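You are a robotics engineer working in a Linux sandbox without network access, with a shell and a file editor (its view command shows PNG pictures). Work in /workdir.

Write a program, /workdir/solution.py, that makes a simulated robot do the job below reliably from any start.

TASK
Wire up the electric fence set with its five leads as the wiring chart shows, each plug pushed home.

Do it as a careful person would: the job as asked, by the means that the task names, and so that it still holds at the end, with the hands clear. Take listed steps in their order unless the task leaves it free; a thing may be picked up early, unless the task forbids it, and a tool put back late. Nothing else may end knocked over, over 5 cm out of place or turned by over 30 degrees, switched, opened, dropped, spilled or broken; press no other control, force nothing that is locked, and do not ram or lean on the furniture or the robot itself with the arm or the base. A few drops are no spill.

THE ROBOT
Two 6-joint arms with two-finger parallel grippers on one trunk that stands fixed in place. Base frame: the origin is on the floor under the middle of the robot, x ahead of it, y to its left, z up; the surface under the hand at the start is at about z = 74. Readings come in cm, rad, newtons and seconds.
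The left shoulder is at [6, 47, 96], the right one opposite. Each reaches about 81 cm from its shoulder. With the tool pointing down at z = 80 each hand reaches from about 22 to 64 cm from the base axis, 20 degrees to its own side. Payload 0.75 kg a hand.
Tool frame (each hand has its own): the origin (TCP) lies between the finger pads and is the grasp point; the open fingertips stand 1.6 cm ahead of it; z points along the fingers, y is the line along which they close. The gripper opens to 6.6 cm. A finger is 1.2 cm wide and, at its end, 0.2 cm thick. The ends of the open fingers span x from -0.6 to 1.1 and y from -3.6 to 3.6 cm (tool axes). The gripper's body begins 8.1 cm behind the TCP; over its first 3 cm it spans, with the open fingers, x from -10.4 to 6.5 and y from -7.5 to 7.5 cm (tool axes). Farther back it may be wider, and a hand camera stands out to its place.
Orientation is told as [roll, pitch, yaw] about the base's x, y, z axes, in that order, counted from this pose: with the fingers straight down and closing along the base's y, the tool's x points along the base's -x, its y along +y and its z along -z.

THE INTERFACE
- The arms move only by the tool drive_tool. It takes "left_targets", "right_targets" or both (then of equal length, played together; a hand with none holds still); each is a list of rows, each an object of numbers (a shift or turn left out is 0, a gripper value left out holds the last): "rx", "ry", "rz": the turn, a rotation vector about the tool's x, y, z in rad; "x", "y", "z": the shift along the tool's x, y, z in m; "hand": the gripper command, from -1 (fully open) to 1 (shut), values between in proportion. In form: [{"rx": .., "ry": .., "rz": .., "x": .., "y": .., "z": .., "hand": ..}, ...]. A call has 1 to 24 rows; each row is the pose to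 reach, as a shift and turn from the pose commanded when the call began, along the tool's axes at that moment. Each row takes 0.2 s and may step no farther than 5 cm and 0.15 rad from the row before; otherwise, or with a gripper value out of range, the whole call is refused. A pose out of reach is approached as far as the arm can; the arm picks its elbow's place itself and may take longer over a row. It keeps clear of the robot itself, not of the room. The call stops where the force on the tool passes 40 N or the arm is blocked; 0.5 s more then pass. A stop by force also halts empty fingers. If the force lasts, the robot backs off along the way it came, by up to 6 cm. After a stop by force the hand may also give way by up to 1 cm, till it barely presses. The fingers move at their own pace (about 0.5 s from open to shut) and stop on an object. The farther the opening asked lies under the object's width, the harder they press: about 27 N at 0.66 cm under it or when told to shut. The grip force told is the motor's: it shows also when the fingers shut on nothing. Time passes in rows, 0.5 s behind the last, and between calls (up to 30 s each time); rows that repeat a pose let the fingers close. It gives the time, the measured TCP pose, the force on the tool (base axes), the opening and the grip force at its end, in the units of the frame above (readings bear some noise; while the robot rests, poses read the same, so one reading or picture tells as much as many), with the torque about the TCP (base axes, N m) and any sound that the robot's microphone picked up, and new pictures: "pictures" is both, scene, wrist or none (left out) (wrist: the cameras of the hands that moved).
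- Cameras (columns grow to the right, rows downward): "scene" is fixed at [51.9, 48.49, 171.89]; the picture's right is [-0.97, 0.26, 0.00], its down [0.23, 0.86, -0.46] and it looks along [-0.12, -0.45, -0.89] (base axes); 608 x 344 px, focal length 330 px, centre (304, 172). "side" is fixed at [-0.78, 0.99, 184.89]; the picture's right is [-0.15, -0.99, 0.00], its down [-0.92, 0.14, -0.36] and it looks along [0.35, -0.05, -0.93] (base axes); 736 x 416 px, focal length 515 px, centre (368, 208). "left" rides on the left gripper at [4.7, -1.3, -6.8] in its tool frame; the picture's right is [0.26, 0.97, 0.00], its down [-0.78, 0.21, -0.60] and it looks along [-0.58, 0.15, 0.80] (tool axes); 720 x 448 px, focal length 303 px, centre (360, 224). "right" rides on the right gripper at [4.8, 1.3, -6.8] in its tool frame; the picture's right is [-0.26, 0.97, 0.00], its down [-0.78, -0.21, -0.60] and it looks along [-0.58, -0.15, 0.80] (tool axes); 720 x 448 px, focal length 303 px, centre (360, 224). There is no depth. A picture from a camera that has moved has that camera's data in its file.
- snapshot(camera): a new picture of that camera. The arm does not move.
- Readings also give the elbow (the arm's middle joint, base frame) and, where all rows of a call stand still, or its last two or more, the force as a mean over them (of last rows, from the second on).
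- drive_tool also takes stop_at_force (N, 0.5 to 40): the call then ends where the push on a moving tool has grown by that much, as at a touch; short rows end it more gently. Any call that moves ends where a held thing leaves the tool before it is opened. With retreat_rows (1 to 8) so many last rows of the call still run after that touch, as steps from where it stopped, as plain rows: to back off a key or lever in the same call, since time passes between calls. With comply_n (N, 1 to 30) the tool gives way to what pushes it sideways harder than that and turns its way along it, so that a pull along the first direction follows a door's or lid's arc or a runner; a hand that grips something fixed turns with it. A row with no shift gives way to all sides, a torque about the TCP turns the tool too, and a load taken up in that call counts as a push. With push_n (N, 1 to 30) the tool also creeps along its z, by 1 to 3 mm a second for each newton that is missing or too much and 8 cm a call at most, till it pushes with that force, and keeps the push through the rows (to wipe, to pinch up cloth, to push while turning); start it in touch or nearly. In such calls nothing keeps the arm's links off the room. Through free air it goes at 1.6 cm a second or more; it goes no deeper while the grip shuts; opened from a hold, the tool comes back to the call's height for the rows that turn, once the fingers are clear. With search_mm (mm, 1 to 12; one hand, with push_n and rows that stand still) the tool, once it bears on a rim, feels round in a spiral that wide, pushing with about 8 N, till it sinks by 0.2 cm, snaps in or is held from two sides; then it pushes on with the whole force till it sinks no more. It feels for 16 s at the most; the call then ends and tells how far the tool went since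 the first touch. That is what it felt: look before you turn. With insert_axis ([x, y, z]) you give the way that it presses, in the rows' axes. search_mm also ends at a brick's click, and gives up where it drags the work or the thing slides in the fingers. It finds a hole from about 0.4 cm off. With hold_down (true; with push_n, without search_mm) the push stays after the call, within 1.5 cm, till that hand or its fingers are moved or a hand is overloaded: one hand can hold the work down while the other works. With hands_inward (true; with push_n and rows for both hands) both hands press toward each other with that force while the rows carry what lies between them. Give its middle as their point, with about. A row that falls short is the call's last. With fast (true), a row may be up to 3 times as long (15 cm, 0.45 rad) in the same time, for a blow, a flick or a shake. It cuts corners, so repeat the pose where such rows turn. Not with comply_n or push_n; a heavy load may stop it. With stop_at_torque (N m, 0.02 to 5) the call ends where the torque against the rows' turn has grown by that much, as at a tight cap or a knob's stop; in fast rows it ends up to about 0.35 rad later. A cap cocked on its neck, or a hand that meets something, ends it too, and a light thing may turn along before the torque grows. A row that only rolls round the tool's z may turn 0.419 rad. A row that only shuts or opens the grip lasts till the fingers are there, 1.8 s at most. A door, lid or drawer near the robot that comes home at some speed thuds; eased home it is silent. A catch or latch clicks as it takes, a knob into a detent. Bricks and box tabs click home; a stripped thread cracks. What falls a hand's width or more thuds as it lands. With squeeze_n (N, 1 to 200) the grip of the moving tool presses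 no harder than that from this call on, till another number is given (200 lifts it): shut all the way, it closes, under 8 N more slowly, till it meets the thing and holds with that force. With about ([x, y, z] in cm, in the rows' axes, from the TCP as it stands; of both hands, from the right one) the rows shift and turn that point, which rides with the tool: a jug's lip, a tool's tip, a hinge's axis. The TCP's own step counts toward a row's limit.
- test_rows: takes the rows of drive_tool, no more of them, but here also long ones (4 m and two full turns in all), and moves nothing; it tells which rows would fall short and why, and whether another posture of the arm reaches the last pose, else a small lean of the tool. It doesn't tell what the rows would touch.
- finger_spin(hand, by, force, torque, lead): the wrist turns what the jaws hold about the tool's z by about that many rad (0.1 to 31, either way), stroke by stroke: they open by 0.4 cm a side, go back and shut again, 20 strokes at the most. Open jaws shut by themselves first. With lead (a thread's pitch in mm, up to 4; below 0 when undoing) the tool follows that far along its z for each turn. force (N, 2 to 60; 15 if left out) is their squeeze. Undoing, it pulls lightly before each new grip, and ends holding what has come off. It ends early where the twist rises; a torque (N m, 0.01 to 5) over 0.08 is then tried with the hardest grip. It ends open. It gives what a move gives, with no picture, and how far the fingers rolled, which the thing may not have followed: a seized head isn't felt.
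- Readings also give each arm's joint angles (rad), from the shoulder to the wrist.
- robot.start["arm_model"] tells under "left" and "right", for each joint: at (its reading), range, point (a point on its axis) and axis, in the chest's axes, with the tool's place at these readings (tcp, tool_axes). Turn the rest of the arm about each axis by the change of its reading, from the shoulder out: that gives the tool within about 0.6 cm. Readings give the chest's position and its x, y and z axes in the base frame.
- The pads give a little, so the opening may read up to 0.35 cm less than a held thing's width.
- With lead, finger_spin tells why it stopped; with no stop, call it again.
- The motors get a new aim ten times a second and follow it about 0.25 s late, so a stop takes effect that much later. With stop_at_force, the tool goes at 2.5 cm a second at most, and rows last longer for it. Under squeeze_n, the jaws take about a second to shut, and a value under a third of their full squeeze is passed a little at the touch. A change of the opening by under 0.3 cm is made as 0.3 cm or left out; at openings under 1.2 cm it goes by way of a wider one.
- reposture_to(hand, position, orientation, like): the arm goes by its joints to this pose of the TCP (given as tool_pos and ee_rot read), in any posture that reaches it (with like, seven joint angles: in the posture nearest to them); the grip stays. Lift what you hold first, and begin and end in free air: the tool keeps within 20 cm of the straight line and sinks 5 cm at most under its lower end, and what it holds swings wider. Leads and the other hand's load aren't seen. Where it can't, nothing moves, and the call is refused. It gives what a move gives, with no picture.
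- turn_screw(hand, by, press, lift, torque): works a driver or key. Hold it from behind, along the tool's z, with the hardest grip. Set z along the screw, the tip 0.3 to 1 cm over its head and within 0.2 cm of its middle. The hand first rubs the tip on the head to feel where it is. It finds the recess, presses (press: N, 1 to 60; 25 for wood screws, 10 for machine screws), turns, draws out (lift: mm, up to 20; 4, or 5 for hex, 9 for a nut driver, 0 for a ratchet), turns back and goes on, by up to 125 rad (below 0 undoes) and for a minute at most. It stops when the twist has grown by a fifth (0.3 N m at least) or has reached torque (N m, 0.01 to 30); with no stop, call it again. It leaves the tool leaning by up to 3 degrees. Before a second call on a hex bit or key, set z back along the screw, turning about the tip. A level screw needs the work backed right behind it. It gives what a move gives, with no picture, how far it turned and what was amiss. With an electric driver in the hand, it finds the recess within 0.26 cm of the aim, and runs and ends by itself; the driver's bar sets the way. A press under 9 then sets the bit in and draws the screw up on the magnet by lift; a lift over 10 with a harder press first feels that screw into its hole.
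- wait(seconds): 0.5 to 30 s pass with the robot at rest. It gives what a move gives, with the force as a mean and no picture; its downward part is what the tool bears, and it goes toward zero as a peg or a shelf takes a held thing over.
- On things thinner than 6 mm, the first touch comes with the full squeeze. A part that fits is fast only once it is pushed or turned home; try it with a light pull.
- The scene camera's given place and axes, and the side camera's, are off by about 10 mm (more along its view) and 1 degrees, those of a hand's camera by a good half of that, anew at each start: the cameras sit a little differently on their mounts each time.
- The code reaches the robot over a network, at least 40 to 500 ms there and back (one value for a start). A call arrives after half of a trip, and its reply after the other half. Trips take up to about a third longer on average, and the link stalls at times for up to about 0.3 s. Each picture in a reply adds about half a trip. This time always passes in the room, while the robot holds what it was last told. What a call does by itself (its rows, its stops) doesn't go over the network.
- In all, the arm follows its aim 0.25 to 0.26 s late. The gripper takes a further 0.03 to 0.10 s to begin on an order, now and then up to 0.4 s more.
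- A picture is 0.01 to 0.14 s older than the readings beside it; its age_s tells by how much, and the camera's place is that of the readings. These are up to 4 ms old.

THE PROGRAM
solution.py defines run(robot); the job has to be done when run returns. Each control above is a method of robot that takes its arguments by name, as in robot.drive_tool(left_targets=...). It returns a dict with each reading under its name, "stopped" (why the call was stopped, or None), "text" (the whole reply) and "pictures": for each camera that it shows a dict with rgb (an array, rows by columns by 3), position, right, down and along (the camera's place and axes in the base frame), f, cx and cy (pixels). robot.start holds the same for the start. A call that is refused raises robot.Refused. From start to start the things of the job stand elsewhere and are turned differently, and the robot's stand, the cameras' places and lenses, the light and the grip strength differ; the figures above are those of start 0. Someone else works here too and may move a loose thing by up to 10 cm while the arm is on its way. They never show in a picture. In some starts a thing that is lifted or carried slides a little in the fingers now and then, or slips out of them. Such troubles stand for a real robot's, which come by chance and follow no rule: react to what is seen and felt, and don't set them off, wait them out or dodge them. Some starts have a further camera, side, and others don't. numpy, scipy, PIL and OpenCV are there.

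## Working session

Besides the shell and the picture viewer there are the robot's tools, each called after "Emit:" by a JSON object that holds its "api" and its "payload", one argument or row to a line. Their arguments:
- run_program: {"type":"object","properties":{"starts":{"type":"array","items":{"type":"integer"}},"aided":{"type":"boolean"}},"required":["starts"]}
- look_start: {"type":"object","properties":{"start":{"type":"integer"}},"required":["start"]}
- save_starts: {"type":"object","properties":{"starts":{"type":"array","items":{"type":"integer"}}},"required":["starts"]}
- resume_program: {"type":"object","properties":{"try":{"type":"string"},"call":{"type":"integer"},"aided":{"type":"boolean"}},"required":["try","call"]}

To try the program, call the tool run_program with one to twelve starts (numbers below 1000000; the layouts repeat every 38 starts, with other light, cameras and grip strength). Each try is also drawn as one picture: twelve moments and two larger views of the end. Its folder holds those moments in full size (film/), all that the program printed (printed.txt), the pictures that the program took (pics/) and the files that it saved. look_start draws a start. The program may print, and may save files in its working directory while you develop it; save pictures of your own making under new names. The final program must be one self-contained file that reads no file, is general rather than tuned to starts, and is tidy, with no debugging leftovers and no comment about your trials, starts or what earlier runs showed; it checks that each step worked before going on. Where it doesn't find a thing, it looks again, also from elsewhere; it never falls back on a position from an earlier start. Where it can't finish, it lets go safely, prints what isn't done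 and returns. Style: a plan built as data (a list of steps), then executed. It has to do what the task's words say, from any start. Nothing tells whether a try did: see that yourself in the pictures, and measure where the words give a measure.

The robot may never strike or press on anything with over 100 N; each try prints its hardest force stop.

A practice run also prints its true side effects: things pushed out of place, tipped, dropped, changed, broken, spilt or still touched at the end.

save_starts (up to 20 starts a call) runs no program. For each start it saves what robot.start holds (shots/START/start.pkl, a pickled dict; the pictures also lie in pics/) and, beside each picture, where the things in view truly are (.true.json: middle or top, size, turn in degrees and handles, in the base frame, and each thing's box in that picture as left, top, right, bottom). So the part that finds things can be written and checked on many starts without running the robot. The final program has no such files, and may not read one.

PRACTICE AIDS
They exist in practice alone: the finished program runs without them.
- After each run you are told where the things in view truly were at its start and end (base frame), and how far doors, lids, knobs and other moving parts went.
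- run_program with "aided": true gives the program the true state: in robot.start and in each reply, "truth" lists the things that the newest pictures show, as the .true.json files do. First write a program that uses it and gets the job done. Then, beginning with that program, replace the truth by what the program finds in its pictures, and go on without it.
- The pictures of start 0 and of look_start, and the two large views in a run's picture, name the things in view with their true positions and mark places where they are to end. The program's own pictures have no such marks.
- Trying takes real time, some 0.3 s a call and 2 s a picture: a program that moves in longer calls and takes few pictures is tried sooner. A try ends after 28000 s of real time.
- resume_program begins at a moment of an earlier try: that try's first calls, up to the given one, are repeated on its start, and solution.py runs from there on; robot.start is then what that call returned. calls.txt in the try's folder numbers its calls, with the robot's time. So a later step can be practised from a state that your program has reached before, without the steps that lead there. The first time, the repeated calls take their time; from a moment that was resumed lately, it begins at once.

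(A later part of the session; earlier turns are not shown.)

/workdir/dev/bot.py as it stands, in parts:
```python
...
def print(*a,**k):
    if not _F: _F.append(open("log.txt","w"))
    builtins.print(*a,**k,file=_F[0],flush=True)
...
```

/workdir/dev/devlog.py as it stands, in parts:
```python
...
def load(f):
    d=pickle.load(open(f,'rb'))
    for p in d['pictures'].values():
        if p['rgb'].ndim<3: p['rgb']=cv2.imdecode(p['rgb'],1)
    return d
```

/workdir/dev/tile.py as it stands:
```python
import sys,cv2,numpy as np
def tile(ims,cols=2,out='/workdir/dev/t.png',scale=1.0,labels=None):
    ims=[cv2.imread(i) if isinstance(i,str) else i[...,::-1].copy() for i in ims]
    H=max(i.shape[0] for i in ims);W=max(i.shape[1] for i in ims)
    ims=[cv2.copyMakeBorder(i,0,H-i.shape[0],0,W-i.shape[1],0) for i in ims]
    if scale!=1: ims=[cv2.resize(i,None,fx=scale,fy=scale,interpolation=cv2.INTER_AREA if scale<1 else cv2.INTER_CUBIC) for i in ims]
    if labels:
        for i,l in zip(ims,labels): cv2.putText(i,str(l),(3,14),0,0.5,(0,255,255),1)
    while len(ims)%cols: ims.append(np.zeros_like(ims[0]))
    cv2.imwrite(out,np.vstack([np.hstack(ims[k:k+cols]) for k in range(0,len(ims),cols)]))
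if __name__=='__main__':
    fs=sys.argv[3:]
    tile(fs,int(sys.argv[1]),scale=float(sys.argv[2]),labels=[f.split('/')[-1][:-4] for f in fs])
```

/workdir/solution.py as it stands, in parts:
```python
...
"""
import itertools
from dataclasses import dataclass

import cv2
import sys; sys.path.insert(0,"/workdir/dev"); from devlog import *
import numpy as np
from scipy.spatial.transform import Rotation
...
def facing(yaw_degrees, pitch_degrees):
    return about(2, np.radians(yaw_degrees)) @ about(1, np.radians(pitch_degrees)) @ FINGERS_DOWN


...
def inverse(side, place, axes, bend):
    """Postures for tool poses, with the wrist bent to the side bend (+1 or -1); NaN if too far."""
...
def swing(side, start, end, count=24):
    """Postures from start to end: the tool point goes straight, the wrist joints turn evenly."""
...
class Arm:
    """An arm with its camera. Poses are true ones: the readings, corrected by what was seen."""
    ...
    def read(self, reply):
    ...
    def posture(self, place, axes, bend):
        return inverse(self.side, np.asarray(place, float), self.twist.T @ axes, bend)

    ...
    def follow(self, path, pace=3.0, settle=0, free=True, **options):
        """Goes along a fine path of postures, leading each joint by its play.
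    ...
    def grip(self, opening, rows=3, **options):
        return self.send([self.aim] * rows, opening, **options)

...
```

Emit:
{"api": "run_program", "payload": {
  "starts": [1,3,7,11,13,14,19,22,26,31,35,37],
  "aided": true
}}

```text
start 1: the program crashed; ended at 5 s after 3 calls; force stops 0; side effects: none; picture: runs/019_start1/film.png
truly, at the start (base frame, cm): yellow lead middle [40.0, 24.3, 74.3]; yellow jack plug middle [43.1, 41.8, 74.7], turned 170.0 degrees; yellow jack plug middle [36.9, 6.9, 74.7], turned 170.0 degrees; blue lead middle [31.0, 11.4, 74.3]; blue jack plug middle [32.7, 29.0, 74.7], turned 174.0 degrees; blue jack plug middle [29.2, -6.2, 74.7], turned 174.0 degrees; black lead middle [25.8, 1.8, 74.3]; black jack plug middle [27.8, 15.9, 74.7], turned 172.0 degrees; black jack plug middle [23.7, -12.2, 74.7], turned 172.0 degrees; red lead middle [32.0, -22.1, 74.3]; red jack plug middle [33.5, -4.5, 74.7], turned 175.0 degrees; red jack plug middle [30.6, -39.8, 74.7], turned 175.0 degrees; green lead middle [38.7, -27.8, 74.3]; green jack plug middle [40.4, -10.2, 74.7], turned 174.0 degrees; green jack plug middle [37.0, -45.4, 74.7], turned 174.0 degrees
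truly, at the end (base frame, cm): yellow lead middle [40.0, 24.3, 74.3]; yellow jack plug middle [43.1, 41.8, 74.7], turned 170.0 degrees; yellow jack plug middle [36.9, 6.9, 74.7], turned 170.0 degrees; blue lead middle [31.0, 11.4, 74.3]; blue jack plug middle [32.7, 29.0, 74.7], turned 174.0 degrees; blue jack plug middle [29.2, -6.2, 74.7], turned 174.0 degrees; black lead middle [25.8, 1.8, 74.3]; black jack plug middle [27.8, 15.9, 74.7], turned 172.0 degrees; black jack plug middle [23.7, -12.2, 74.7], turned 172.0 degrees; red lead middle [32.0, -22.1, 74.3]; red jack plug middle [33.5, -4.5, 74.7], turned 175.0 degrees; red jack plug middle [30.6, -39.8, 74.7], turned 175.0 degrees; green lead middle [38.7, -27.8, 74.3]; green jack plug middle [40.4, -10.2, 74.7], turned 174.0 degrees; green jack plug middle [37.0, -45.4, 74.7], turned 174.0 degrees; wiring chart middle [73.0, -3.3, 87.4], turned -96.0 degrees
  r = _umath_linalg.det(a, signature=signature)
Traceback (most recent call last):
  File "solution.py", line 263, in run
    arm.follow(swing(side,arm.joints,q),settle=1,picture=True)
    ~~~~~~~~~~^^^^^^^^^^^^^^^^^^^^^^^^^^^^^^^^^^^^^^^^^^^^^^^^
  File "solution.py", line 212, in follow
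    norm(rotation_vector(axes[1:] @ np.swapaxes(axes[:-1], 1, 2))) / 0.11)
         ~~~~~~~~~~~~~~~^^^^^^^^^^^^^^^^^^^^^^^^^^^^^^^^^^^^^^^^^
  File "solution.py", line 38, in rotation_vector
    return Rotation.from_matrix(matrix).as_rotvec()
           ~~~~~~~~~~~~~~~~~~~~^^^^^^^^
  File "scipy/spatial/transform/_rotation.pyx", line 1159, in scipy.spatial.transform._rotation.Rotation.from_matrix
numpy.linalg.LinAlgError: SVD did not converge

start 3: the program crashed; ended at 6 s after 3 calls; force stops 0; side effects: none; picture: runs/019_start3/film.png
truly, at the start (base frame, cm): yellow lead middle [38.8, 17.5, 74.3]; yellow jack plug middle [40.5, 35.1, 74.7], turned 174.0 degrees; yellow jack plug middle [37.1, -0.1, 74.7], turned 174.0 degrees; blue lead middle [22.7, 7.0, 74.3]; blue jack plug middle [23.0, 24.7, 74.7], turned 179.0 degrees; blue jack plug middle [22.5, -10.7, 74.7], turned 179.0 degrees; black lead middle [28.0, -18.4, 74.3]; black jack plug middle [29.6, -4.2, 74.7], turned 174.0 degrees; black jack plug middle [26.5, -32.5, 74.7], turned 174.0 degrees; red lead middle [32.7, -25.1, 74.3]; red jack plug middle [33.6, -7.4, 74.7], turned 177.0 degrees; red jack plug middle [31.9, -42.8, 74.7], turned 177.0 degrees; green lead middle [38.4, -34.5, 74.3]; green jack plug middle [36.2, -17.0, 74.7], turned -173.0 degrees; green jack plug middle [40.7, -52.1, 74.7], turned -173.0 degrees; wiring chart middle [71.8, -23.0, 87.4], turned -99.0 degrees
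truly, at the end (base frame, cm): yellow lead middle [38.8, 17.5, 74.3]; yellow jack plug middle [40.5, 35.1, 74.7], turned 174.0 degrees; yellow jack plug middle [37.1, -0.1, 74.7], turned 174.0 degrees; blue lead middle [22.7, 7.0, 74.3]; blue jack plug middle [23.0, 24.7, 74.7], turned 179.0 degrees; blue jack plug middle [22.5, -10.7, 74.7], turned 179.0 degrees; black lead middle [28.0, -18.4, 74.3]; black jack plug middle [29.6, -4.2, 74.7], turned 174.0 degrees; black jack plug middle [26.5, -32.5, 74.7], turned 174.0 degrees; red lead middle [32.7, -25.1, 74.3]; red jack plug middle [33.6, -7.4, 74.7], turned 177.0 degrees; red jack plug middle [31.9, -42.8, 74.7], turned 177.0 degrees; green lead middle [38.4, -34.5, 74.3]; green jack plug middle [36.2, -17.0, 74.7], turned -173.0 degrees; green jack plug middle [40.7, -52.1, 74.7], turned -173.0 degrees; wiring chart middle [71.8, -23.0, 87.4], turned -99.0 degrees
  r = _umath_linalg.det(a, signature=signature)
Traceback (most recent call last):
  File "solution.py", line 263, in run
    arm.follow(swing(side,arm.joints,q),settle=1,picture=True)
    ~~~~~~~~~~^^^^^^^^^^^^^^^^^^^^^^^^^^^^^^^^^^^^^^^^^^^^^^^^
  File "solution.py", line 212, in follow
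    norm(rotation_vector(axes[1:] @ np.swapaxes(axes[:-1], 1, 2))) / 0.11)
         ~~~~~~~~~~~~~~~^^^^^^^^^^^^^^^^^^^^^^^^^^^^^^^^^^^^^^^^^
  File "solution.py", line 38, in rotation_vector
    return Rotation.from_matrix(matrix).as_rotvec()
           ~~~~~~~~~~~~~~~~~~~~^^^^^^^^
  File "scipy/spatial/transform/_rotation.pyx", line 1159, in scipy.spatial.transform._rotation.Rotation.from_matrix
numpy.linalg.LinAlgError: SVD did not converge

start 7: the program crashed; ended at 5 s after 3 calls; force stops 0; side effects: none; picture: runs/019_start7/film.png
truly, at the start (base frame, cm): yellow lead middle [51.5, 10.8, 74.3]; yellow jack plug middle [51.7, 28.5, 74.7], turned 179.0 degrees; yellow jack plug middle [51.2, -6.9, 74.7], turned 179.0 degrees; blue lead middle [44.8, 11.8, 74.3]; blue jack plug middle [46.7, 29.4, 74.7], turned 174.0 degrees; blue jack plug middle [42.8, -5.8, 74.7], turned 174.0 degrees; black lead middle [35.8, -20.8, 74.3]; black jack plug middle [37.2, -6.6, 74.7], turned 174.0 degrees; black jack plug middle [34.4, -34.9, 74.7], turned 174.0 degrees; red lead middle [40.5, -34.9, 74.3]; red jack plug middle [43.7, -17.4, 74.7], turned 170.0 degrees; red jack plug middle [37.3, -52.3, 74.7], turned 170.0 degrees; green lead middle [46.2, -39.2, 74.3]; green jack plug middle [50.4, -22.0, 74.7], turned 166.0 degrees; green jack plug middle [42.1, -56.4, 74.7], turned 166.0 degrees
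truly, at the end (base frame, cm): yellow lead middle [51.5, 10.8, 74.3]; yellow jack plug middle [51.7, 28.5, 74.7], turned 179.0 degrees; yellow jack plug middle [51.2, -6.9, 74.7], turned 179.0 degrees; blue lead middle [44.8, 11.8, 74.3]; blue jack plug middle [46.7, 29.4, 74.7], turned 174.0 degrees; blue jack plug middle [42.8, -5.8, 74.7], turned 174.0 degrees; black lead middle [35.8, -20.8, 74.3]; black jack plug middle [37.2, -6.6, 74.7], turned 174.0 degrees; black jack plug middle [34.4, -34.9, 74.7], turned 174.0 degrees; red lead middle [40.5, -34.9, 74.3]; red jack plug middle [43.7, -17.4, 74.7], turned 170.0 degrees; red jack plug middle [37.3, -52.3, 74.7], turned 170.0 degrees; green lead middle [46.2, -39.2, 74.3]; green jack plug middle [50.4, -22.0, 74.7], turned 166.0 degrees; green jack plug middle [42.1, -56.4, 74.7], turned 166.0 degrees
  r = _umath_linalg.det(a, signature=signature)
Traceback (most recent call last):
  File "solution.py", line 263, in run
    arm.follow(swing(side,arm.joints,q),settle=1,picture=True)
    ~~~~~~~~~~^^^^^^^^^^^^^^^^^^^^^^^^^^^^^^^^^^^^^^^^^^^^^^^^
  File "solution.py", line 212, in follow
    norm(rotation_vector(axes[1:] @ np.swapaxes(axes[:-1], 1, 2))) / 0.11)
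         ~~~~~~~~~~~~~~~^^^^^^^^^^^^^^^^^^^^^^^^^^^^^^^^^^^^^^^^^
  File "solution.py", line 38, in rotation_vector
    return Rotation.from_matrix(matrix).as_rotvec()
           ~~~~~~~~~~~~~~~~~~~~^^^^^^^^
  File "scipy/spatial/transform/_rotation.pyx", line 1159, in scipy.spatial.transform._rotation.Rotation.from_matrix
numpy.linalg.LinAlgError: SVD did not converge

start 11: the program crashed; ended at 6 s after 3 calls; force stops 0; side effects: none; picture: runs/019_start11/film.png
truly, at the start (base frame, cm): yellow lead middle [50.4, 10.6, 74.3]; yellow jack plug middle [49.4, 28.3, 74.7], turned -177.0 degrees; yellow jack plug middle [51.4, -7.1, 74.7], turned -177.0 degrees; blue lead middle [46.0, 9.1, 74.3]; blue jack plug middle [45.4, 26.7, 74.7], turned -178.0 degrees; blue jack plug middle [46.6, -8.6, 74.7], turned -178.0 degrees; black lead middle [35.2, -7.2, 74.3]; black jack plug middle [33.2, 6.8, 74.7], turned -172.0 degrees; black jack plug middle [37.3, -21.3, 74.7], turned -172.0 degrees; red lead middle [42.9, -31.6, 74.3]; red jack plug middle [42.2, -13.9, 74.7], turned -178.0 degrees; red jack plug middle [43.7, -49.2, 74.7], turned -178.0 degrees; green lead middle [51.4, -39.5, 74.3]; green jack plug middle [50.5, -21.9, 74.7], turned -177.0 degrees; green jack plug middle [52.4, -57.2, 74.7], turned -177.0 degrees
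truly, at the end (base frame, cm): yellow lead middle [50.4, 10.6, 74.3]; yellow jack plug middle [49.4, 28.3, 74.7], turned -177.0 degrees; yellow jack plug middle [51.4, -7.1, 74.7], turned -177.0 degrees; blue lead middle [46.0, 9.1, 74.3]; blue jack plug middle [45.4, 26.7, 74.7], turned -178.0 degrees; blue jack plug middle [46.6, -8.6, 74.7], turned -178.0 degrees; black lead middle [35.2, -7.2, 74.3]; black jack plug middle [33.2, 6.8, 74.7], turned -172.0 degrees; black jack plug middle [37.3, -21.3, 74.7], turned -172.0 degrees; red lead middle [42.9, -31.6, 74.3]; red jack plug middle [42.2, -13.9, 74.7], turned -178.0 degrees; red jack plug middle [43.7, -49.2, 74.7], turned -178.0 degrees; green lead middle [51.4, -39.5, 74.3]; green jack plug middle [50.5, -21.9, 74.7], turned -177.0 degrees; green jack plug middle [52.4, -57.2, 74.7], turned -177.0 degrees
  r = _umath_linalg.det(a, signature=signature)
Traceback (most recent call last):
  File "solution.py", line 263, in run
    arm.follow(swing(side,arm.joints,q),settle=1,picture=True)
    ~~~~~~~~~~^^^^^^^^^^^^^^^^^^^^^^^^^^^^^^^^^^^^^^^^^^^^^^^^
  File "solution.py", line 212, in follow
    norm(rotation_vector(axes[1:] @ np.swapaxes(axes[:-1], 1, 2))) / 0.11)
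         ~~~~~~~~~~~~~~~^^^^^^^^^^^^^^^^^^^^^^^^^^^^^^^^^^^^^^^^^
  File "solution.py", line 38, in rotation_vector
    return Rotation.from_matrix(matrix).as_rotvec()
           ~~~~~~~~~~~~~~~~~~~~^^^^^^^^
  File "scipy/spatial/transform/_rotation.pyx", line 1159, in scipy.spatial.transform._rotation.Rotation.from_matrix
numpy.linalg.LinAlgError: SVD did not converge

start 13: the program crashed; ended at 5 s after 3 calls; force stops 0; side effects: none; picture: runs/019_start13/film.png
truly, at the start (base frame, cm): yellow lead middle [30.9, 2.8, 74.3]; yellow jack plug middle [33.2, 20.3, 74.7], turned 173.0 degrees; yellow jack plug middle [28.6, -14.8, 74.7], turned 173.0 degrees; blue lead middle [42.9, 9.3, 74.3]; blue jack plug middle [39.3, 26.6, 74.7], turned -168.0 degrees; blue jack plug middle [46.4, -8.1, 74.7], turned -168.0 degrees; black lead middle [31.3, -16.2, 74.3]; black jack plug middle [31.6, -1.9, 74.7], turned 175.0 degrees; black jack plug middle [32.3, -30.3, 74.7], turned -175.0 degrees; red lead middle [36.6, -38.7, 74.3]; red jack plug middle [40.1, -21.3, 74.7], turned 168.0 degrees; red jack plug middle [33.1, -56.0, 74.7], turned 168.0 degrees; green lead middle [46.7, -41.5, 74.3]; green jack plug middle [46.6, -23.9, 74.7], turned -180.0 degrees; green jack plug middle [46.9, -59.3, 74.7], turned -180.0 degrees
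truly, at the end (base frame, cm): yellow lead middle [30.9, 2.8, 74.3]; yellow jack plug middle [33.2, 20.3, 74.7], turned 173.0 degrees; yellow jack plug middle [28.6, -14.8, 74.7], turned 173.0 degrees; blue lead middle [42.9, 9.3, 74.3]; blue jack plug middle [39.3, 26.6, 74.7], turned -168.0 degrees; blue jack plug middle [46.4, -8.1, 74.7], turned -168.0 degrees; black lead middle [31.3, -16.2, 74.3]; black jack plug middle [31.6, -1.9, 74.7], turned 175.0 degrees; black jack plug middle [32.3, -30.3, 74.7], turned -175.0 degrees; red lead middle [36.6, -38.7, 74.3]; red jack plug middle [40.1, -21.3, 74.7], turned 168.0 degrees; red jack plug middle [33.1, -56.0, 74.7], turned 168.0 degrees; green lead middle [46.7, -41.5, 74.3]; green jack plug middle [46.6, -23.9, 74.7], turned -180.0 degrees; green jack plug middle [46.9, -59.3, 74.7], turned -180.0 degrees
  r = _umath_linalg.det(a, signature=signature)
Traceback (most recent call last):
  File "solution.py", line 263, in run
    arm.follow(swing(side,arm.joints,q),settle=1,picture=True)
    ~~~~~~~~~~^^^^^^^^^^^^^^^^^^^^^^^^^^^^^^^^^^^^^^^^^^^^^^^^
  File "solution.py", line 212, in follow
    norm(rotation_vector(axes[1:] @ np.swapaxes(axes[:-1], 1, 2))) / 0.11)
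         ~~~~~~~~~~~~~~~^^^^^^^^^^^^^^^^^^^^^^^^^^^^^^^^^^^^^^^^^
  File "solution.py", line 38, in rotation_vector
    return Rotation.from_matrix(matrix).as_rotvec()
           ~~~~~~~~~~~~~~~~~~~~^^^^^^^^
  File "scipy/spatial/transform/_rotation.pyx", line 1159, in scipy.spatial.transform._rotation.Rotation.from_matrix
numpy.linalg.LinAlgError: SVD did not converge

start 14: the program crashed; ended at 6 s after 3 calls; force stops 0; side effects: none; picture: runs/019_start14/film.png
truly, at the start (base frame, cm): yellow lead middle [38.4, 13.2, 74.3]; yellow jack plug middle [38.3, 31.0, 74.7], turned -180.0 degrees; yellow jack plug middle [38.5, -4.4, 74.7], turned -180.0 degrees; blue lead middle [23.4, 14.0, 74.3]; blue jack plug middle [23.8, 31.6, 74.7], turned 179.0 degrees; blue jack plug middle [22.9, -3.7, 74.7], turned 179.0 degrees; black lead middle [25.2, -3.0, 74.3]; black jack plug middle [25.2, 11.2, 74.7], turned -180.0 degrees; black jack plug middle [25.3, -17.2, 74.7], turned -180.0 degrees; red lead middle [34.1, -24.1, 74.3]; red jack plug middle [33.8, -6.3, 74.7], turned -177.0 degrees; red jack plug middle [35.6, -41.7, 74.7], turned -177.0 degrees; green lead middle [35.0, -33.4, 74.3]; green jack plug middle [35.2, -15.7, 74.7], turned 179.0 degrees; green jack plug middle [34.7, -51.1, 74.7], turned 179.0 degrees
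truly, at the end (base frame, cm): yellow lead middle [38.4, 13.2, 74.3]; yellow jack plug middle [38.3, 31.0, 74.7], turned -180.0 degrees; yellow jack plug middle [38.5, -4.4, 74.7], turned -180.0 degrees; blue lead middle [23.4, 14.0, 74.3]; blue jack plug middle [23.8, 31.6, 74.7], turned 179.0 degrees; blue jack plug middle [22.9, -3.7, 74.7], turned 179.0 degrees; black lead middle [25.2, -3.0, 74.3]; black jack plug middle [25.2, 11.2, 74.7], turned -180.0 degrees; black jack plug middle [25.3, -17.2, 74.7], turned -180.0 degrees; red lead middle [34.1, -24.1, 74.3]; red jack plug middle [33.8, -6.3, 74.7], turned -177.0 degrees; red jack plug middle [35.6, -41.7, 74.7], turned -177.0 degrees; green lead middle [35.0, -33.4, 74.3]; green jack plug middle [35.2, -15.7, 74.7], turned 179.0 degrees; green jack plug middle [34.7, -51.1, 74.7], turned 179.0 degrees
  r = _umath_linalg.det(a, signature=signature)
Traceback (most recent call last):
  File "solution.py", line 263, in run
    arm.follow(swing(side,arm.joints,q),settle=1,picture=True)
    ~~~~~~~~~~^^^^^^^^^^^^^^^^^^^^^^^^^^^^^^^^^^^^^^^^^^^^^^^^
  File "solution.py", line 212, in follow
    norm(rotation_vector(axes[1:] @ np.swapaxes(axes[:-1], 1, 2))) / 0.11)
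         ~~~~~~~~~~~~~~~^^^^^^^^^^^^^^^^^^^^^^^^^^^^^^^^^^^^^^^^^
  File "solution.py", line 38, in rotation_vector
    return Rotation.from_matrix(matrix).as_rotvec()
           ~~~~~~~~~~~~~~~~~~~~^^^^^^^^
  File "scipy/spatial/transform/_rotation.pyx", line 1159, in scipy.spatial.transform._rotation.Rotation.from_matrix
numpy.linalg.LinAlgError: SVD did not converge

start 19: the program crashed; ended at 7 s after 3 calls; force stops 0; side effects: none; picture: runs/019_start19/film.png
truly, at the start (base frame, cm): yellow lead middle [46.7, 13.7, 74.3]; yellow jack plug middle [46.8, 31.4, 74.7], turned 180.0 degrees; yellow jack plug middle [46.7, -4.0, 74.7], turned 180.0 degrees; blue lead middle [33.0, -1.7, 74.3]; blue jack plug middle [38.0, 15.2, 74.7], turned 164.0 degrees; blue jack plug middle [28.0, -18.7, 74.7], turned 164.0 degrees; black lead middle [34.6, -24.0, 74.3]; black jack plug middle [34.7, -9.8, 74.7], turned 180.0 degrees; black jack plug middle [34.5, -38.2, 74.7], turned 180.0 degrees; red lead middle [36.7, -34.9, 74.3]; red jack plug middle [38.9, -17.4, 74.7], turned 171.0 degrees; red jack plug middle [33.5, -52.4, 74.7], turned 171.0 degrees; green lead middle [45.7, -36.3, 74.3]; green jack plug middle [45.9, -18.6, 74.7], turned 179.0 degrees; green jack plug middle [45.4, -54.0, 74.7], turned 179.0 degrees
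truly, at the end (base frame, cm): yellow lead middle [46.7, 13.7, 74.3]; yellow jack plug middle [46.8, 31.4, 74.7], turned 180.0 degrees; yellow jack plug middle [46.7, -4.0, 74.7], turned 180.0 degrees; blue lead middle [33.0, -1.7, 74.3]; blue jack plug middle [38.0, 15.2, 74.7], turned 164.0 degrees; blue jack plug middle [28.0, -18.7, 74.7], turned 164.0 degrees; black lead middle [34.6, -24.0, 74.3]; black jack plug middle [34.7, -9.8, 74.7], turned 180.0 degrees; black jack plug middle [34.5, -38.2, 74.7], turned 180.0 degrees; red lead middle [36.7, -34.9, 74.3]; red jack plug middle [38.9, -17.4, 74.7], turned 171.0 degrees; red jack plug middle [33.5, -52.4, 74.7], turned 171.0 degrees; green lead middle [45.7, -36.3, 74.3]; green jack plug middle [45.9, -18.6, 74.7], turned 179.0 degrees; green jack plug middle [45.4, -54.0, 74.7], turned 179.0 degrees
  r = _umath_linalg.det(a, signature=signature)
Traceback (most recent call last):
  File "solution.py", line 263, in run
    arm.follow(swing(side,arm.joints,q),settle=1,picture=True)
    ~~~~~~~~~~^^^^^^^^^^^^^^^^^^^^^^^^^^^^^^^^^^^^^^^^^^^^^^^^
  File "solution.py", line 212, in follow
    norm(rotation_vector(axes[1:] @ np.swapaxes(axes[:-1], 1, 2))) / 0.11)
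         ~~~~~~~~~~~~~~~^^^^^^^^^^^^^^^^^^^^^^^^^^^^^^^^^^^^^^^^^
  File "solution.py", line 38, in rotation_vector
    return Rotation.from_matrix(matrix).as_rotvec()
           ~~~~~~~~~~~~~~~~~~~~^^^^^^^^
  File "scipy/spatial/transform/_rotation.pyx", line 1159, in scipy.spatial.transform._rotation.Rotation.from_matrix
numpy.linalg.LinAlgError: SVD did not converge

start 22: the program crashed; ended at 6 s after 3 calls; force stops 0; side effects: none; picture: runs/019_start22/film.png
truly, at the start (base frame, cm): yellow lead middle [38.7, 14.4, 74.3]; yellow jack plug middle [38.7, 32.1, 74.7], turned 180.0 degrees; yellow jack plug middle [38.7, -3.3, 74.7], turned 180.0 degrees; blue lead middle [31.4, 17.1, 74.3]; blue jack plug middle [27.7, 34.4, 74.7], turned -168.0 degrees; blue jack plug middle [35.1, -0.3, 74.7], turned -168.0 degrees; black lead middle [25.5, -7.3, 74.3]; black jack plug middle [27.1, 6.8, 74.7], turned 173.0 degrees; black jack plug middle [23.9, -21.4, 74.7], turned 173.0 degrees; red lead middle [41.2, -37.6, 74.4]; red jack plug middle [34.7, -21.4, 74.7], turned -151.0 degrees; red jack plug middle [43.5, -55.2, 74.7], turned -180.0 degrees; green lead middle [38.9, -33.7, 74.3]; green jack plug middle [39.8, -16.3, 74.7], turned -178.0 degrees; green jack plug middle [37.1, -51.1, 74.7], turned 176.0 degrees
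truly, at the end (base frame, cm): yellow lead middle [38.7, 14.4, 74.3]; yellow jack plug middle [38.7, 32.1, 74.7], turned 180.0 degrees; yellow jack plug middle [38.7, -3.3, 74.7], turned 180.0 degrees; blue lead middle [31.4, 17.1, 74.3]; blue jack plug middle [27.7, 34.4, 74.7], turned -168.0 degrees; blue jack plug middle [35.1, -0.3, 74.7], turned -168.0 degrees; black lead middle [25.5, -7.3, 74.3]; black jack plug middle [27.1, 6.8, 74.7], turned 173.0 degrees; black jack plug middle [23.9, -21.4, 74.7], turned 173.0 degrees; red lead middle [41.2, -37.6, 74.4]; red jack plug middle [34.7, -21.4, 74.7], turned -151.0 degrees; red jack plug middle [43.5, -55.2, 74.7], turned -180.0 degrees; green lead middle [38.9, -33.7, 74.3]; green jack plug middle [39.8, -16.3, 74.7], turned -178.0 degrees; green jack plug middle [37.1, -51.1, 74.7], turned 176.0 degrees
  r = _umath_linalg.det(a, signature=signature)
Traceback (most recent call last):
  File "solution.py", line 263, in run
    arm.follow(swing(side,arm.joints,q),settle=1,picture=True)
    ~~~~~~~~~~^^^^^^^^^^^^^^^^^^^^^^^^^^^^^^^^^^^^^^^^^^^^^^^^
  File "solution.py", line 212, in follow
    norm(rotation_vector(axes[1:] @ np.swapaxes(axes[:-1], 1, 2))) / 0.11)
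         ~~~~~~~~~~~~~~~^^^^^^^^^^^^^^^^^^^^^^^^^^^^^^^^^^^^^^^^^
  File "solution.py", line 38, in rotation_vector
    return Rotation.from_matrix(matrix).as_rotvec()
           ~~~~~~~~~~~~~~~~~~~~^^^^^^^^
  File "scipy/spatial/transform/_rotation.pyx", line 1159, in scipy.spatial.transform._rotation.Rotation.from_matrix
numpy.linalg.LinAlgError: SVD did not converge

start 26: the program crashed; ended at 6 s after 3 calls; force stops 0; side effects: none; picture: runs/019_start26/film.png
truly, at the start (base frame, cm): yellow lead middle [43.2, 17.7, 74.3]; yellow jack plug middle [43.9, 35.4, 74.7], turned 178.0 degrees; yellow jack plug middle [42.6, 0.0, 74.7], turned 178.0 degrees; blue lead middle [28.4, 11.3, 74.3]; blue jack plug middle [27.5, 28.9, 74.7], turned -177.0 degrees; blue jack plug middle [29.3, -6.4, 74.7], turned -177.0 degrees; black lead middle [32.1, -13.9, 74.3]; black jack plug middle [34.9, 0.0, 74.7], turned 168.0 degrees; black jack plug middle [29.2, -27.8, 74.7], turned 168.0 degrees; red lead middle [37.9, -34.2, 74.3]; red jack plug middle [39.3, -16.5, 74.7], turned 176.0 degrees; red jack plug middle [36.6, -51.8, 74.7], turned 176.0 degrees; green lead middle [43.0, -26.7, 74.3]; green jack plug middle [43.5, -9.0, 74.7], turned 178.0 degrees; green jack plug middle [42.4, -44.4, 74.7], turned 178.0 degrees
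truly, at the end (base frame, cm): yellow lead middle [43.2, 17.7, 74.3]; yellow jack plug middle [43.9, 35.4, 74.7], turned 178.0 degrees; yellow jack plug middle [42.6, 0.0, 74.7], turned 178.0 degrees; blue lead middle [28.4, 11.3, 74.3]; blue jack plug middle [27.5, 28.9, 74.7], turned -177.0 degrees; blue jack plug middle [29.3, -6.4, 74.7], turned -177.0 degrees; black lead middle [32.1, -13.9, 74.3]; black jack plug middle [34.9, 0.0, 74.7], turned 168.0 degrees; black jack plug middle [29.2, -27.8, 74.7], turned 168.0 degrees; red lead middle [37.9, -34.2, 74.3]; red jack plug middle [39.3, -16.5, 74.7], turned 176.0 degrees; red jack plug middle [36.6, -51.8, 74.7], turned 176.0 degrees; green lead middle [43.0, -26.7, 74.3]; green jack plug middle [43.5, -9.0, 74.7], turned 178.0 degrees; green jack plug middle [42.4, -44.4, 74.7], turned 178.0 degrees
  r = _umath_linalg.det(a, signature=signature)
Traceback (most recent call last):
  File "solution.py", line 263, in run
    arm.follow(swing(side,arm.joints,q),settle=1,picture=True)
    ~~~~~~~~~~^^^^^^^^^^^^^^^^^^^^^^^^^^^^^^^^^^^^^^^^^^^^^^^^
  File "solution.py", line 212, in follow
    norm(rotation_vector(axes[1:] @ np.swapaxes(axes[:-1], 1, 2))) / 0.11)
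         ~~~~~~~~~~~~~~~^^^^^^^^^^^^^^^^^^^^^^^^^^^^^^^^^^^^^^^^^
  File "solution.py", line 38, in rotation_vector
    return Rotation.from_matrix(matrix).as_rotvec()
           ~~~~~~~~~~~~~~~~~~~~^^^^^^^^
  File "scipy/spatial/transform/_rotation.pyx", line 1159, in scipy.spatial.transform._rotation.Rotation.from_matrix
numpy.linalg.LinAlgError: SVD did not converge

start 31: the program crashed; ended at 5 s after 3 calls; force stops 0; side effects: none; picture: runs/019_start31/film.png
truly, at the start (base frame, cm): yellow lead middle [45.4, 20.8, 74.3]; yellow jack plug middle [42.4, 38.0, 74.7], turned -167.0 degrees; yellow jack plug middle [45.7, 3.1, 74.7], turned 178.0 degrees; blue lead middle [43.7, 23.5, 74.4]; blue jack plug middle [47.4, 40.4, 74.7], turned 176.0 degrees; blue jack plug middle [38.0, 6.9, 74.7], turned 164.0 degrees; black lead middle [30.7, -3.7, 74.3]; black jack plug middle [32.3, 10.4, 74.7], turned 173.0 degrees; black jack plug middle [29.1, -17.8, 74.7], turned 173.0 degrees; red lead middle [33.3, -25.5, 74.3]; red jack plug middle [35.8, -7.9, 74.7], turned 172.0 degrees; red jack plug middle [30.8, -43.0, 74.7], turned 172.0 degrees; green lead middle [44.7, -24.9, 74.3]; green jack plug middle [45.2, -7.2, 74.7], turned 178.0 degrees; green jack plug middle [44.2, -42.6, 74.7], turned 178.0 degrees; wiring chart middle [73.6, -18.0, 87.4], turned -87.0 degrees
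truly, at the end (base frame, cm): yellow lead middle [45.4, 20.8, 74.3]; yellow jack plug middle [42.4, 38.0, 74.7], turned -167.0 degrees; yellow jack plug middle [45.7, 3.1, 74.7], turned 178.0 degrees; blue lead middle [43.7, 23.5, 74.4]; blue jack plug middle [47.4, 40.4, 74.7], turned 176.0 degrees; blue jack plug middle [38.0, 6.9, 74.7], turned 164.0 degrees; black lead middle [30.7, -3.7, 74.3]; black jack plug middle [32.3, 10.4, 74.7], turned 173.0 degrees; black jack plug middle [29.1, -17.8, 74.7], turned 173.0 degrees; red lead middle [33.3, -25.5, 74.3]; red jack plug middle [35.8, -7.9, 74.7], turned 172.0 degrees; red jack plug middle [30.8, -43.0, 74.7], turned 172.0 degrees; green lead middle [44.7, -24.9, 74.3]; green jack plug middle [45.2, -7.2, 74.7], turned 178.0 degrees; green jack plug middle [44.2, -42.6, 74.7], turned 178.0 degrees; wiring chart middle [73.6, -18.0, 87.4], turned -87.0 degrees
  r = _umath_linalg.det(a, signature=signature)
Traceback (most recent call last):
  File "solution.py", line 263, in run
    arm.follow(swing(side,arm.joints,q),settle=1,picture=True)
    ~~~~~~~~~~^^^^^^^^^^^^^^^^^^^^^^^^^^^^^^^^^^^^^^^^^^^^^^^^
  File "solution.py", line 212, in follow
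    norm(rotation_vector(axes[1:] @ np.swapaxes(axes[:-1], 1, 2))) / 0.11)
         ~~~~~~~~~~~~~~~^^^^^^^^^^^^^^^^^^^^^^^^^^^^^^^^^^^^^^^^^
  File "solution.py", line 38, in rotation_vector
    return Rotation.from_matrix(matrix).as_rotvec()
           ~~~~~~~~~~~~~~~~~~~~^^^^^^^^
  File "scipy/spatial/transform/_rotation.pyx", line 1159, in scipy.spatial.transform._rotation.Rotation.from_matrix
numpy.linalg.LinAlgError: SVD did not converge

start 35: the program crashed; ended at 7 s after 3 calls; force stops 0; side effects: none; picture: runs/019_start35/film.png
truly, at the start (base frame, cm): yellow lead middle [37.7, 25.6, 74.3]; yellow jack plug middle [38.8, 43.3, 74.7], turned 176.0 degrees; yellow jack plug middle [36.6, 8.0, 74.7], turned 176.0 degrees; blue lead middle [22.6, 20.9, 74.3]; blue jack plug middle [23.1, 38.5, 74.7], turned 178.0 degrees; blue jack plug middle [22.0, 3.2, 74.7], turned 178.0 degrees; black lead middle [27.8, -5.1, 74.3]; black jack plug middle [28.2, 9.1, 74.7], turned 178.0 degrees; black jack plug middle [27.4, -19.3, 74.7], turned 178.0 degrees; red lead middle [29.1, -19.1, 74.3]; red jack plug middle [32.3, -1.7, 74.7], turned 169.0 degrees; red jack plug middle [25.9, -36.5, 74.7], turned 169.0 degrees; green lead middle [40.3, -16.8, 74.3]; green jack plug middle [41.5, 0.9, 74.7], turned 176.0 degrees; green jack plug middle [39.1, -34.4, 74.7], turned 176.0 degrees; wiring chart middle [68.4, 9.7, 87.4], turned -91.0 degrees
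truly, at the end (base frame, cm): yellow lead middle [37.7, 25.6, 74.3]; yellow jack plug middle [38.8, 43.3, 74.7], turned 176.0 degrees; yellow jack plug middle [36.6, 8.0, 74.7], turned 176.0 degrees; blue lead middle [22.6, 20.9, 74.3]; blue jack plug middle [23.1, 38.5, 74.7], turned 178.0 degrees; blue jack plug middle [22.0, 3.2, 74.7], turned 178.0 degrees; black lead middle [27.8, -5.1, 74.3]; black jack plug middle [28.2, 9.1, 74.7], turned 178.0 degrees; black jack plug middle [27.4, -19.3, 74.7], turned 178.0 degrees; red lead middle [29.1, -19.1, 74.3]; red jack plug middle [32.3, -1.7, 74.7], turned 169.0 degrees; red jack plug middle [25.9, -36.5, 74.7], turned 169.0 degrees; green lead middle [40.3, -16.8, 74.3]; green jack plug middle [41.5, 0.9, 74.7], turned 176.0 degrees; green jack plug middle [39.1, -34.4, 74.7], turned 176.0 degrees; wiring chart middle [68.4, 9.7, 87.4], turned -91.0 degrees
  r = _umath_linalg.det(a, signature=signature)
Traceback (most recent call last):
  File "solution.py", line 263, in run
    arm.follow(swing(side,arm.joints,q),settle=1,picture=True)
    ~~~~~~~~~~^^^^^^^^^^^^^^^^^^^^^^^^^^^^^^^^^^^^^^^^^^^^^^^^
  File "solution.py", line 212, in follow
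    norm(rotation_vector(axes[1:] @ np.swapaxes(axes[:-1], 1, 2))) / 0.11)
         ~~~~~~~~~~~~~~~^^^^^^^^^^^^^^^^^^^^^^^^^^^^^^^^^^^^^^^^^
  File "solution.py", line 38, in rotation_vector
    return Rotation.from_matrix(matrix).as_rotvec()
           ~~~~~~~~~~~~~~~~~~~~^^^^^^^^
  File "scipy/spatial/transform/_rotation.pyx", line 1159, in scipy.spatial.transform._rotation.Rotation.from_matrix
numpy.linalg.LinAlgError: SVD did not converge

start 37: the program crashed; ended at 6 s after 3 calls; force stops 0; side effects: none; picture: runs/019_start37/film.png
truly, at the start (base frame, cm): yellow lead middle [40.8, 13.1, 74.3]; yellow jack plug middle [41.2, 30.8, 74.7], turned 179.0 degrees; yellow jack plug middle [40.4, -4.6, 74.7], turned 179.0 degrees; blue lead middle [30.4, 14.6, 74.3]; blue jack plug middle [28.6, 32.2, 74.7], turned -174.0 degrees; blue jack plug middle [32.1, -3.0, 74.7], turned -175.0 degrees; black lead middle [25.2, -2.8, 74.3]; black jack plug middle [23.2, 11.3, 74.7], turned -172.0 degrees; black jack plug middle [27.1, -16.8, 74.7], turned -172.0 degrees; red lead middle [41.9, -40.6, 74.3]; red jack plug middle [41.8, -22.9, 74.7], turned -180.0 degrees; red jack plug middle [42.1, -58.2, 74.7], turned -180.0 degrees; green lead middle [38.4, -29.2, 74.3]; green jack plug middle [35.1, -11.9, 74.7], turned -169.0 degrees; green jack plug middle [41.7, -46.6, 74.7], turned -169.0 degrees
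truly, at the end (base frame, cm): yellow lead middle [40.8, 13.1, 74.3]; yellow jack plug middle [41.2, 30.8, 74.7], turned 179.0 degrees; yellow jack plug middle [40.4, -4.6, 74.7], turned 179.0 degrees; blue lead middle [30.4, 14.6, 74.3]; blue jack plug middle [28.6, 32.2, 74.7], turned -174.0 degrees; blue jack plug middle [32.1, -3.0, 74.7], turned -175.0 degrees; black lead middle [25.2, -2.8, 74.3]; black jack plug middle [23.2, 11.3, 74.7], turned -172.0 degrees; black jack plug middle [27.1, -16.8, 74.7], turned -172.0 degrees; red lead middle [41.9, -40.6, 74.3]; red jack plug middle [41.8, -22.9, 74.7], turned -180.0 degrees; red jack plug middle [42.1, -58.2, 74.7], turned -180.0 degrees; green lead middle [38.4, -29.2, 74.3]; green jack plug middle [35.1, -11.9, 74.7], turned -169.0 degrees; green jack plug middle [41.7, -46.6, 74.7], turned -169.0 degrees
  r = _umath_linalg.det(a, signature=signature)
Traceback (most recent call last):
  File "solution.py", line 263, in run
    arm.follow(swing(side,arm.joints,q),settle=1,picture=True)
    ~~~~~~~~~~^^^^^^^^^^^^^^^^^^^^^^^^^^^^^^^^^^^^^^^^^^^^^^^^
  File "solution.py", line 212, in follow
    norm(rotation_vector(axes[1:] @ np.swapaxes(axes[:-1], 1, 2))) / 0.11)
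         ~~~~~~~~~~~~~~~^^^^^^^^^^^^^^^^^^^^^^^^^^^^^^^^^^^^^^^^^
  File "solution.py", line 38, in rotation_vector
    return Rotation.from_matrix(matrix).as_rotvec()
           ~~~~~~~~~~~~~~~~~~~~^^^^^^^^
  File "scipy/spatial/transform/_rotation.pyx", line 1159, in scipy.spatial.transform._rotation.Rotation.from_matrix
numpy.linalg.LinAlgError: SVD did not converge
```

```bash
cd /workdir; cat > dev/build.py <<'E'
import sys,re
src=''.join(open(f'/workdir/src/{p}.py').read() for p in sys.argv[2:])
if sys.argv[1]=='final':
    src=''.join(l for l in src.splitlines(True) if not l.rstrip().endswith('#D'))
else:
    src=src.replace('import cv2\n','import cv2\nimport sys; sys.path.insert(0,"/workdir/dev"); from devlog import *; print=log; cv2.setNumThreads(1)\n',1)
    src=src.replace('import itertools\n','import os; os.environ["OPENBLAS_NUM_THREADS"]="1"; import itertools\n',1)
    src+='''
_run=run
def run(robot):
    try: _run(robot)
    except Exception:
        import traceback; log(traceback.format_exc()); builtins.print('CRASH')
'''
open('/workdir/solution.py','w').write(src.rstrip()+'\n')
E
cat > src/x_survey.py <<'E'
def run(robot):
    for side,sg in (('right',-1),('left',1)):
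        arm=Arm(robot,side)
        y=20 if sg>0 else -32
        for x,z,tau in ((24,106,8),(35,106,5),(46,106,3),(51,103,-5))[0 if sg<0 else 3:]:
            q=arm.posture([x,y,z],facing(-15*sg,tau),1)
            arm.follow(swing(side,arm.joints,q),settle=1,picture=True)
        arm.follow(swing(side,arm.joints,arm.posture([34,50*sg,104],facing(0,0),1)))
E
python dev/build.py dev p1 p3 x_survey; python -c "
import solution as s, numpy as np
for side,y,sg in (('left',20,1),('right',-32,-1)):
  for x,z,tau in ((24,106,8),(35,106,5),(46,106,3),(51,103,-5)): print(s.inverse(side,np.array([x,y,z]),s.facing(-15*sg,tau),1))
"; cat runs/019_start1/log.txt; python - <<'E'
import sys; sys.path.insert(0,'dev')
from tile import tile; from devlog import load
S=[1,3,7,11,13,14,19,22,26,31,35,37]
tile([load(f'runs/019_start{s}/d/0003.pkl')['pictures']['left']['rgb'] for s in S],3,scale=0.75,labels=S)
E
```

```text
[ 0.93 -0.05  1.63  0.09  1.67  0.67]
[0.73 0.18 1.34 0.04 1.7  0.47]
[0.59 0.52 0.82 0.02 1.85 0.33]
[ 0.55  0.57  0.84 -0.02  1.65  0.29]
[ 0.65 -0.33  1.92  0.05  1.68  0.39]
[ 0.47 -0.05  1.64  0.02  1.64  0.21]
[0.36 0.27 1.21 0.   1.71 0.1 ]
[ 0.32  0.34  1.21 -0.01  1.51  0.06]
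  [1] t=2 l n=6 p=[ 24.11  19.89 105.88] e=[ 0.39 -0.25 -0.4 ] F=[ 5 -5  2] w=6.6 q=[ 0.93 -0.04  1.63  0.08  1.66  0.68] PIC  
  [2] t=4 l n=5 p=[ 34.95  20.23 106.09] e=[-0.3   0.24  0.46] F=[-6  5 -5] w=6.6 q=[0.72 0.17 1.35 0.05 1.69 0.46] PIC  
  [3] t=5 l n=5 p=[ 45.92  19.8  105.79] e=[-0.31 -0.26  0.28] F=[-10   6  -6] w=6.6 q=[0.59 0.52 0.82 0.02 1.85 0.34] PIC  
```

View /workdir/dev/t.png

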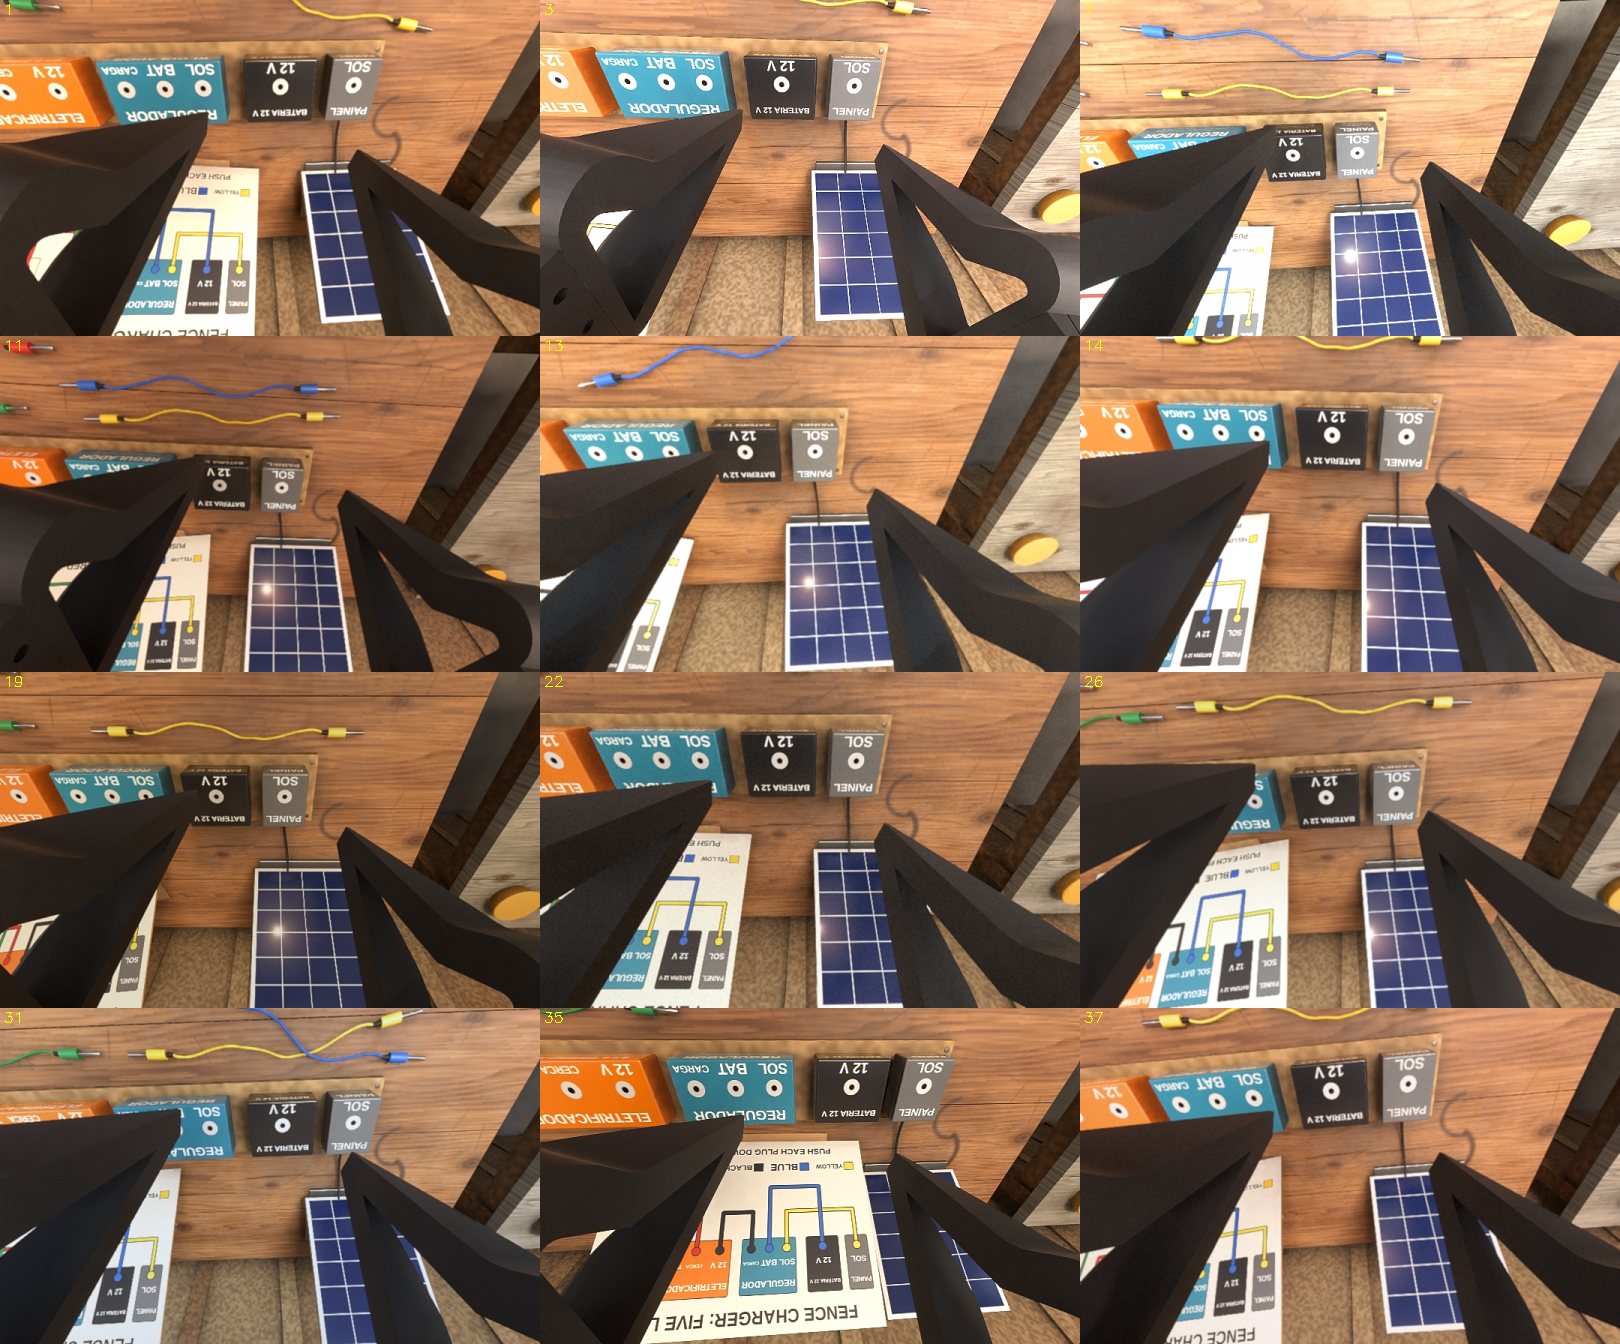

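```bash
cd /workdir; cat > src/x_survey.py <<'E'
def run(robot):
    for side,sg in (('right',-1),('left',1)):
        arm=Arm(robot,side)
        y=16 if sg>0 else -30
        for k,(x,z,tau) in enumerate(((24,106,8),(35,106,5),(46,106,3),(51,103,-5))):
            q=arm.posture([x,y,z],facing(-15*sg,tau),1)
            arm.follow(swing(side,arm.joints,q),settle=1,picture=True)
            if k==0: arm.grip(1.3,4,picture=True)
        arm.follow(swing(side,arm.joints,arm.posture([34,50*sg,104],facing(0,0),1)))
E
python dev/build.py dev p1 p3 x_survey; python -c "
import solution as s, numpy as np
for side,y,sg in (('left',16,1),('right',-30,-1)):
  for x,z,tau in ((24,106,8),(35,106,5),(46,106,3),(51,103,-5)): print(s.inverse(side,np.array([x,y,z]),s.facing(-15*sg,tau),1))
"
```

```text
[0.99 0.06 1.5  0.09 1.68 0.74]
[0.8  0.28 1.2  0.05 1.74 0.54]
[0.65 0.67 0.55 0.02 1.97 0.4 ]
[ 0.61  0.71  0.59 -0.03  1.76  0.35]
[ 0.71 -0.29  1.88  0.06  1.67  0.45]
[ 0.52 -0.02  1.6   0.02  1.65  0.26]
[0.4  0.3  1.16 0.01 1.73 0.14]
[ 0.36  0.37  1.17 -0.01  1.52  0.1 ]
```

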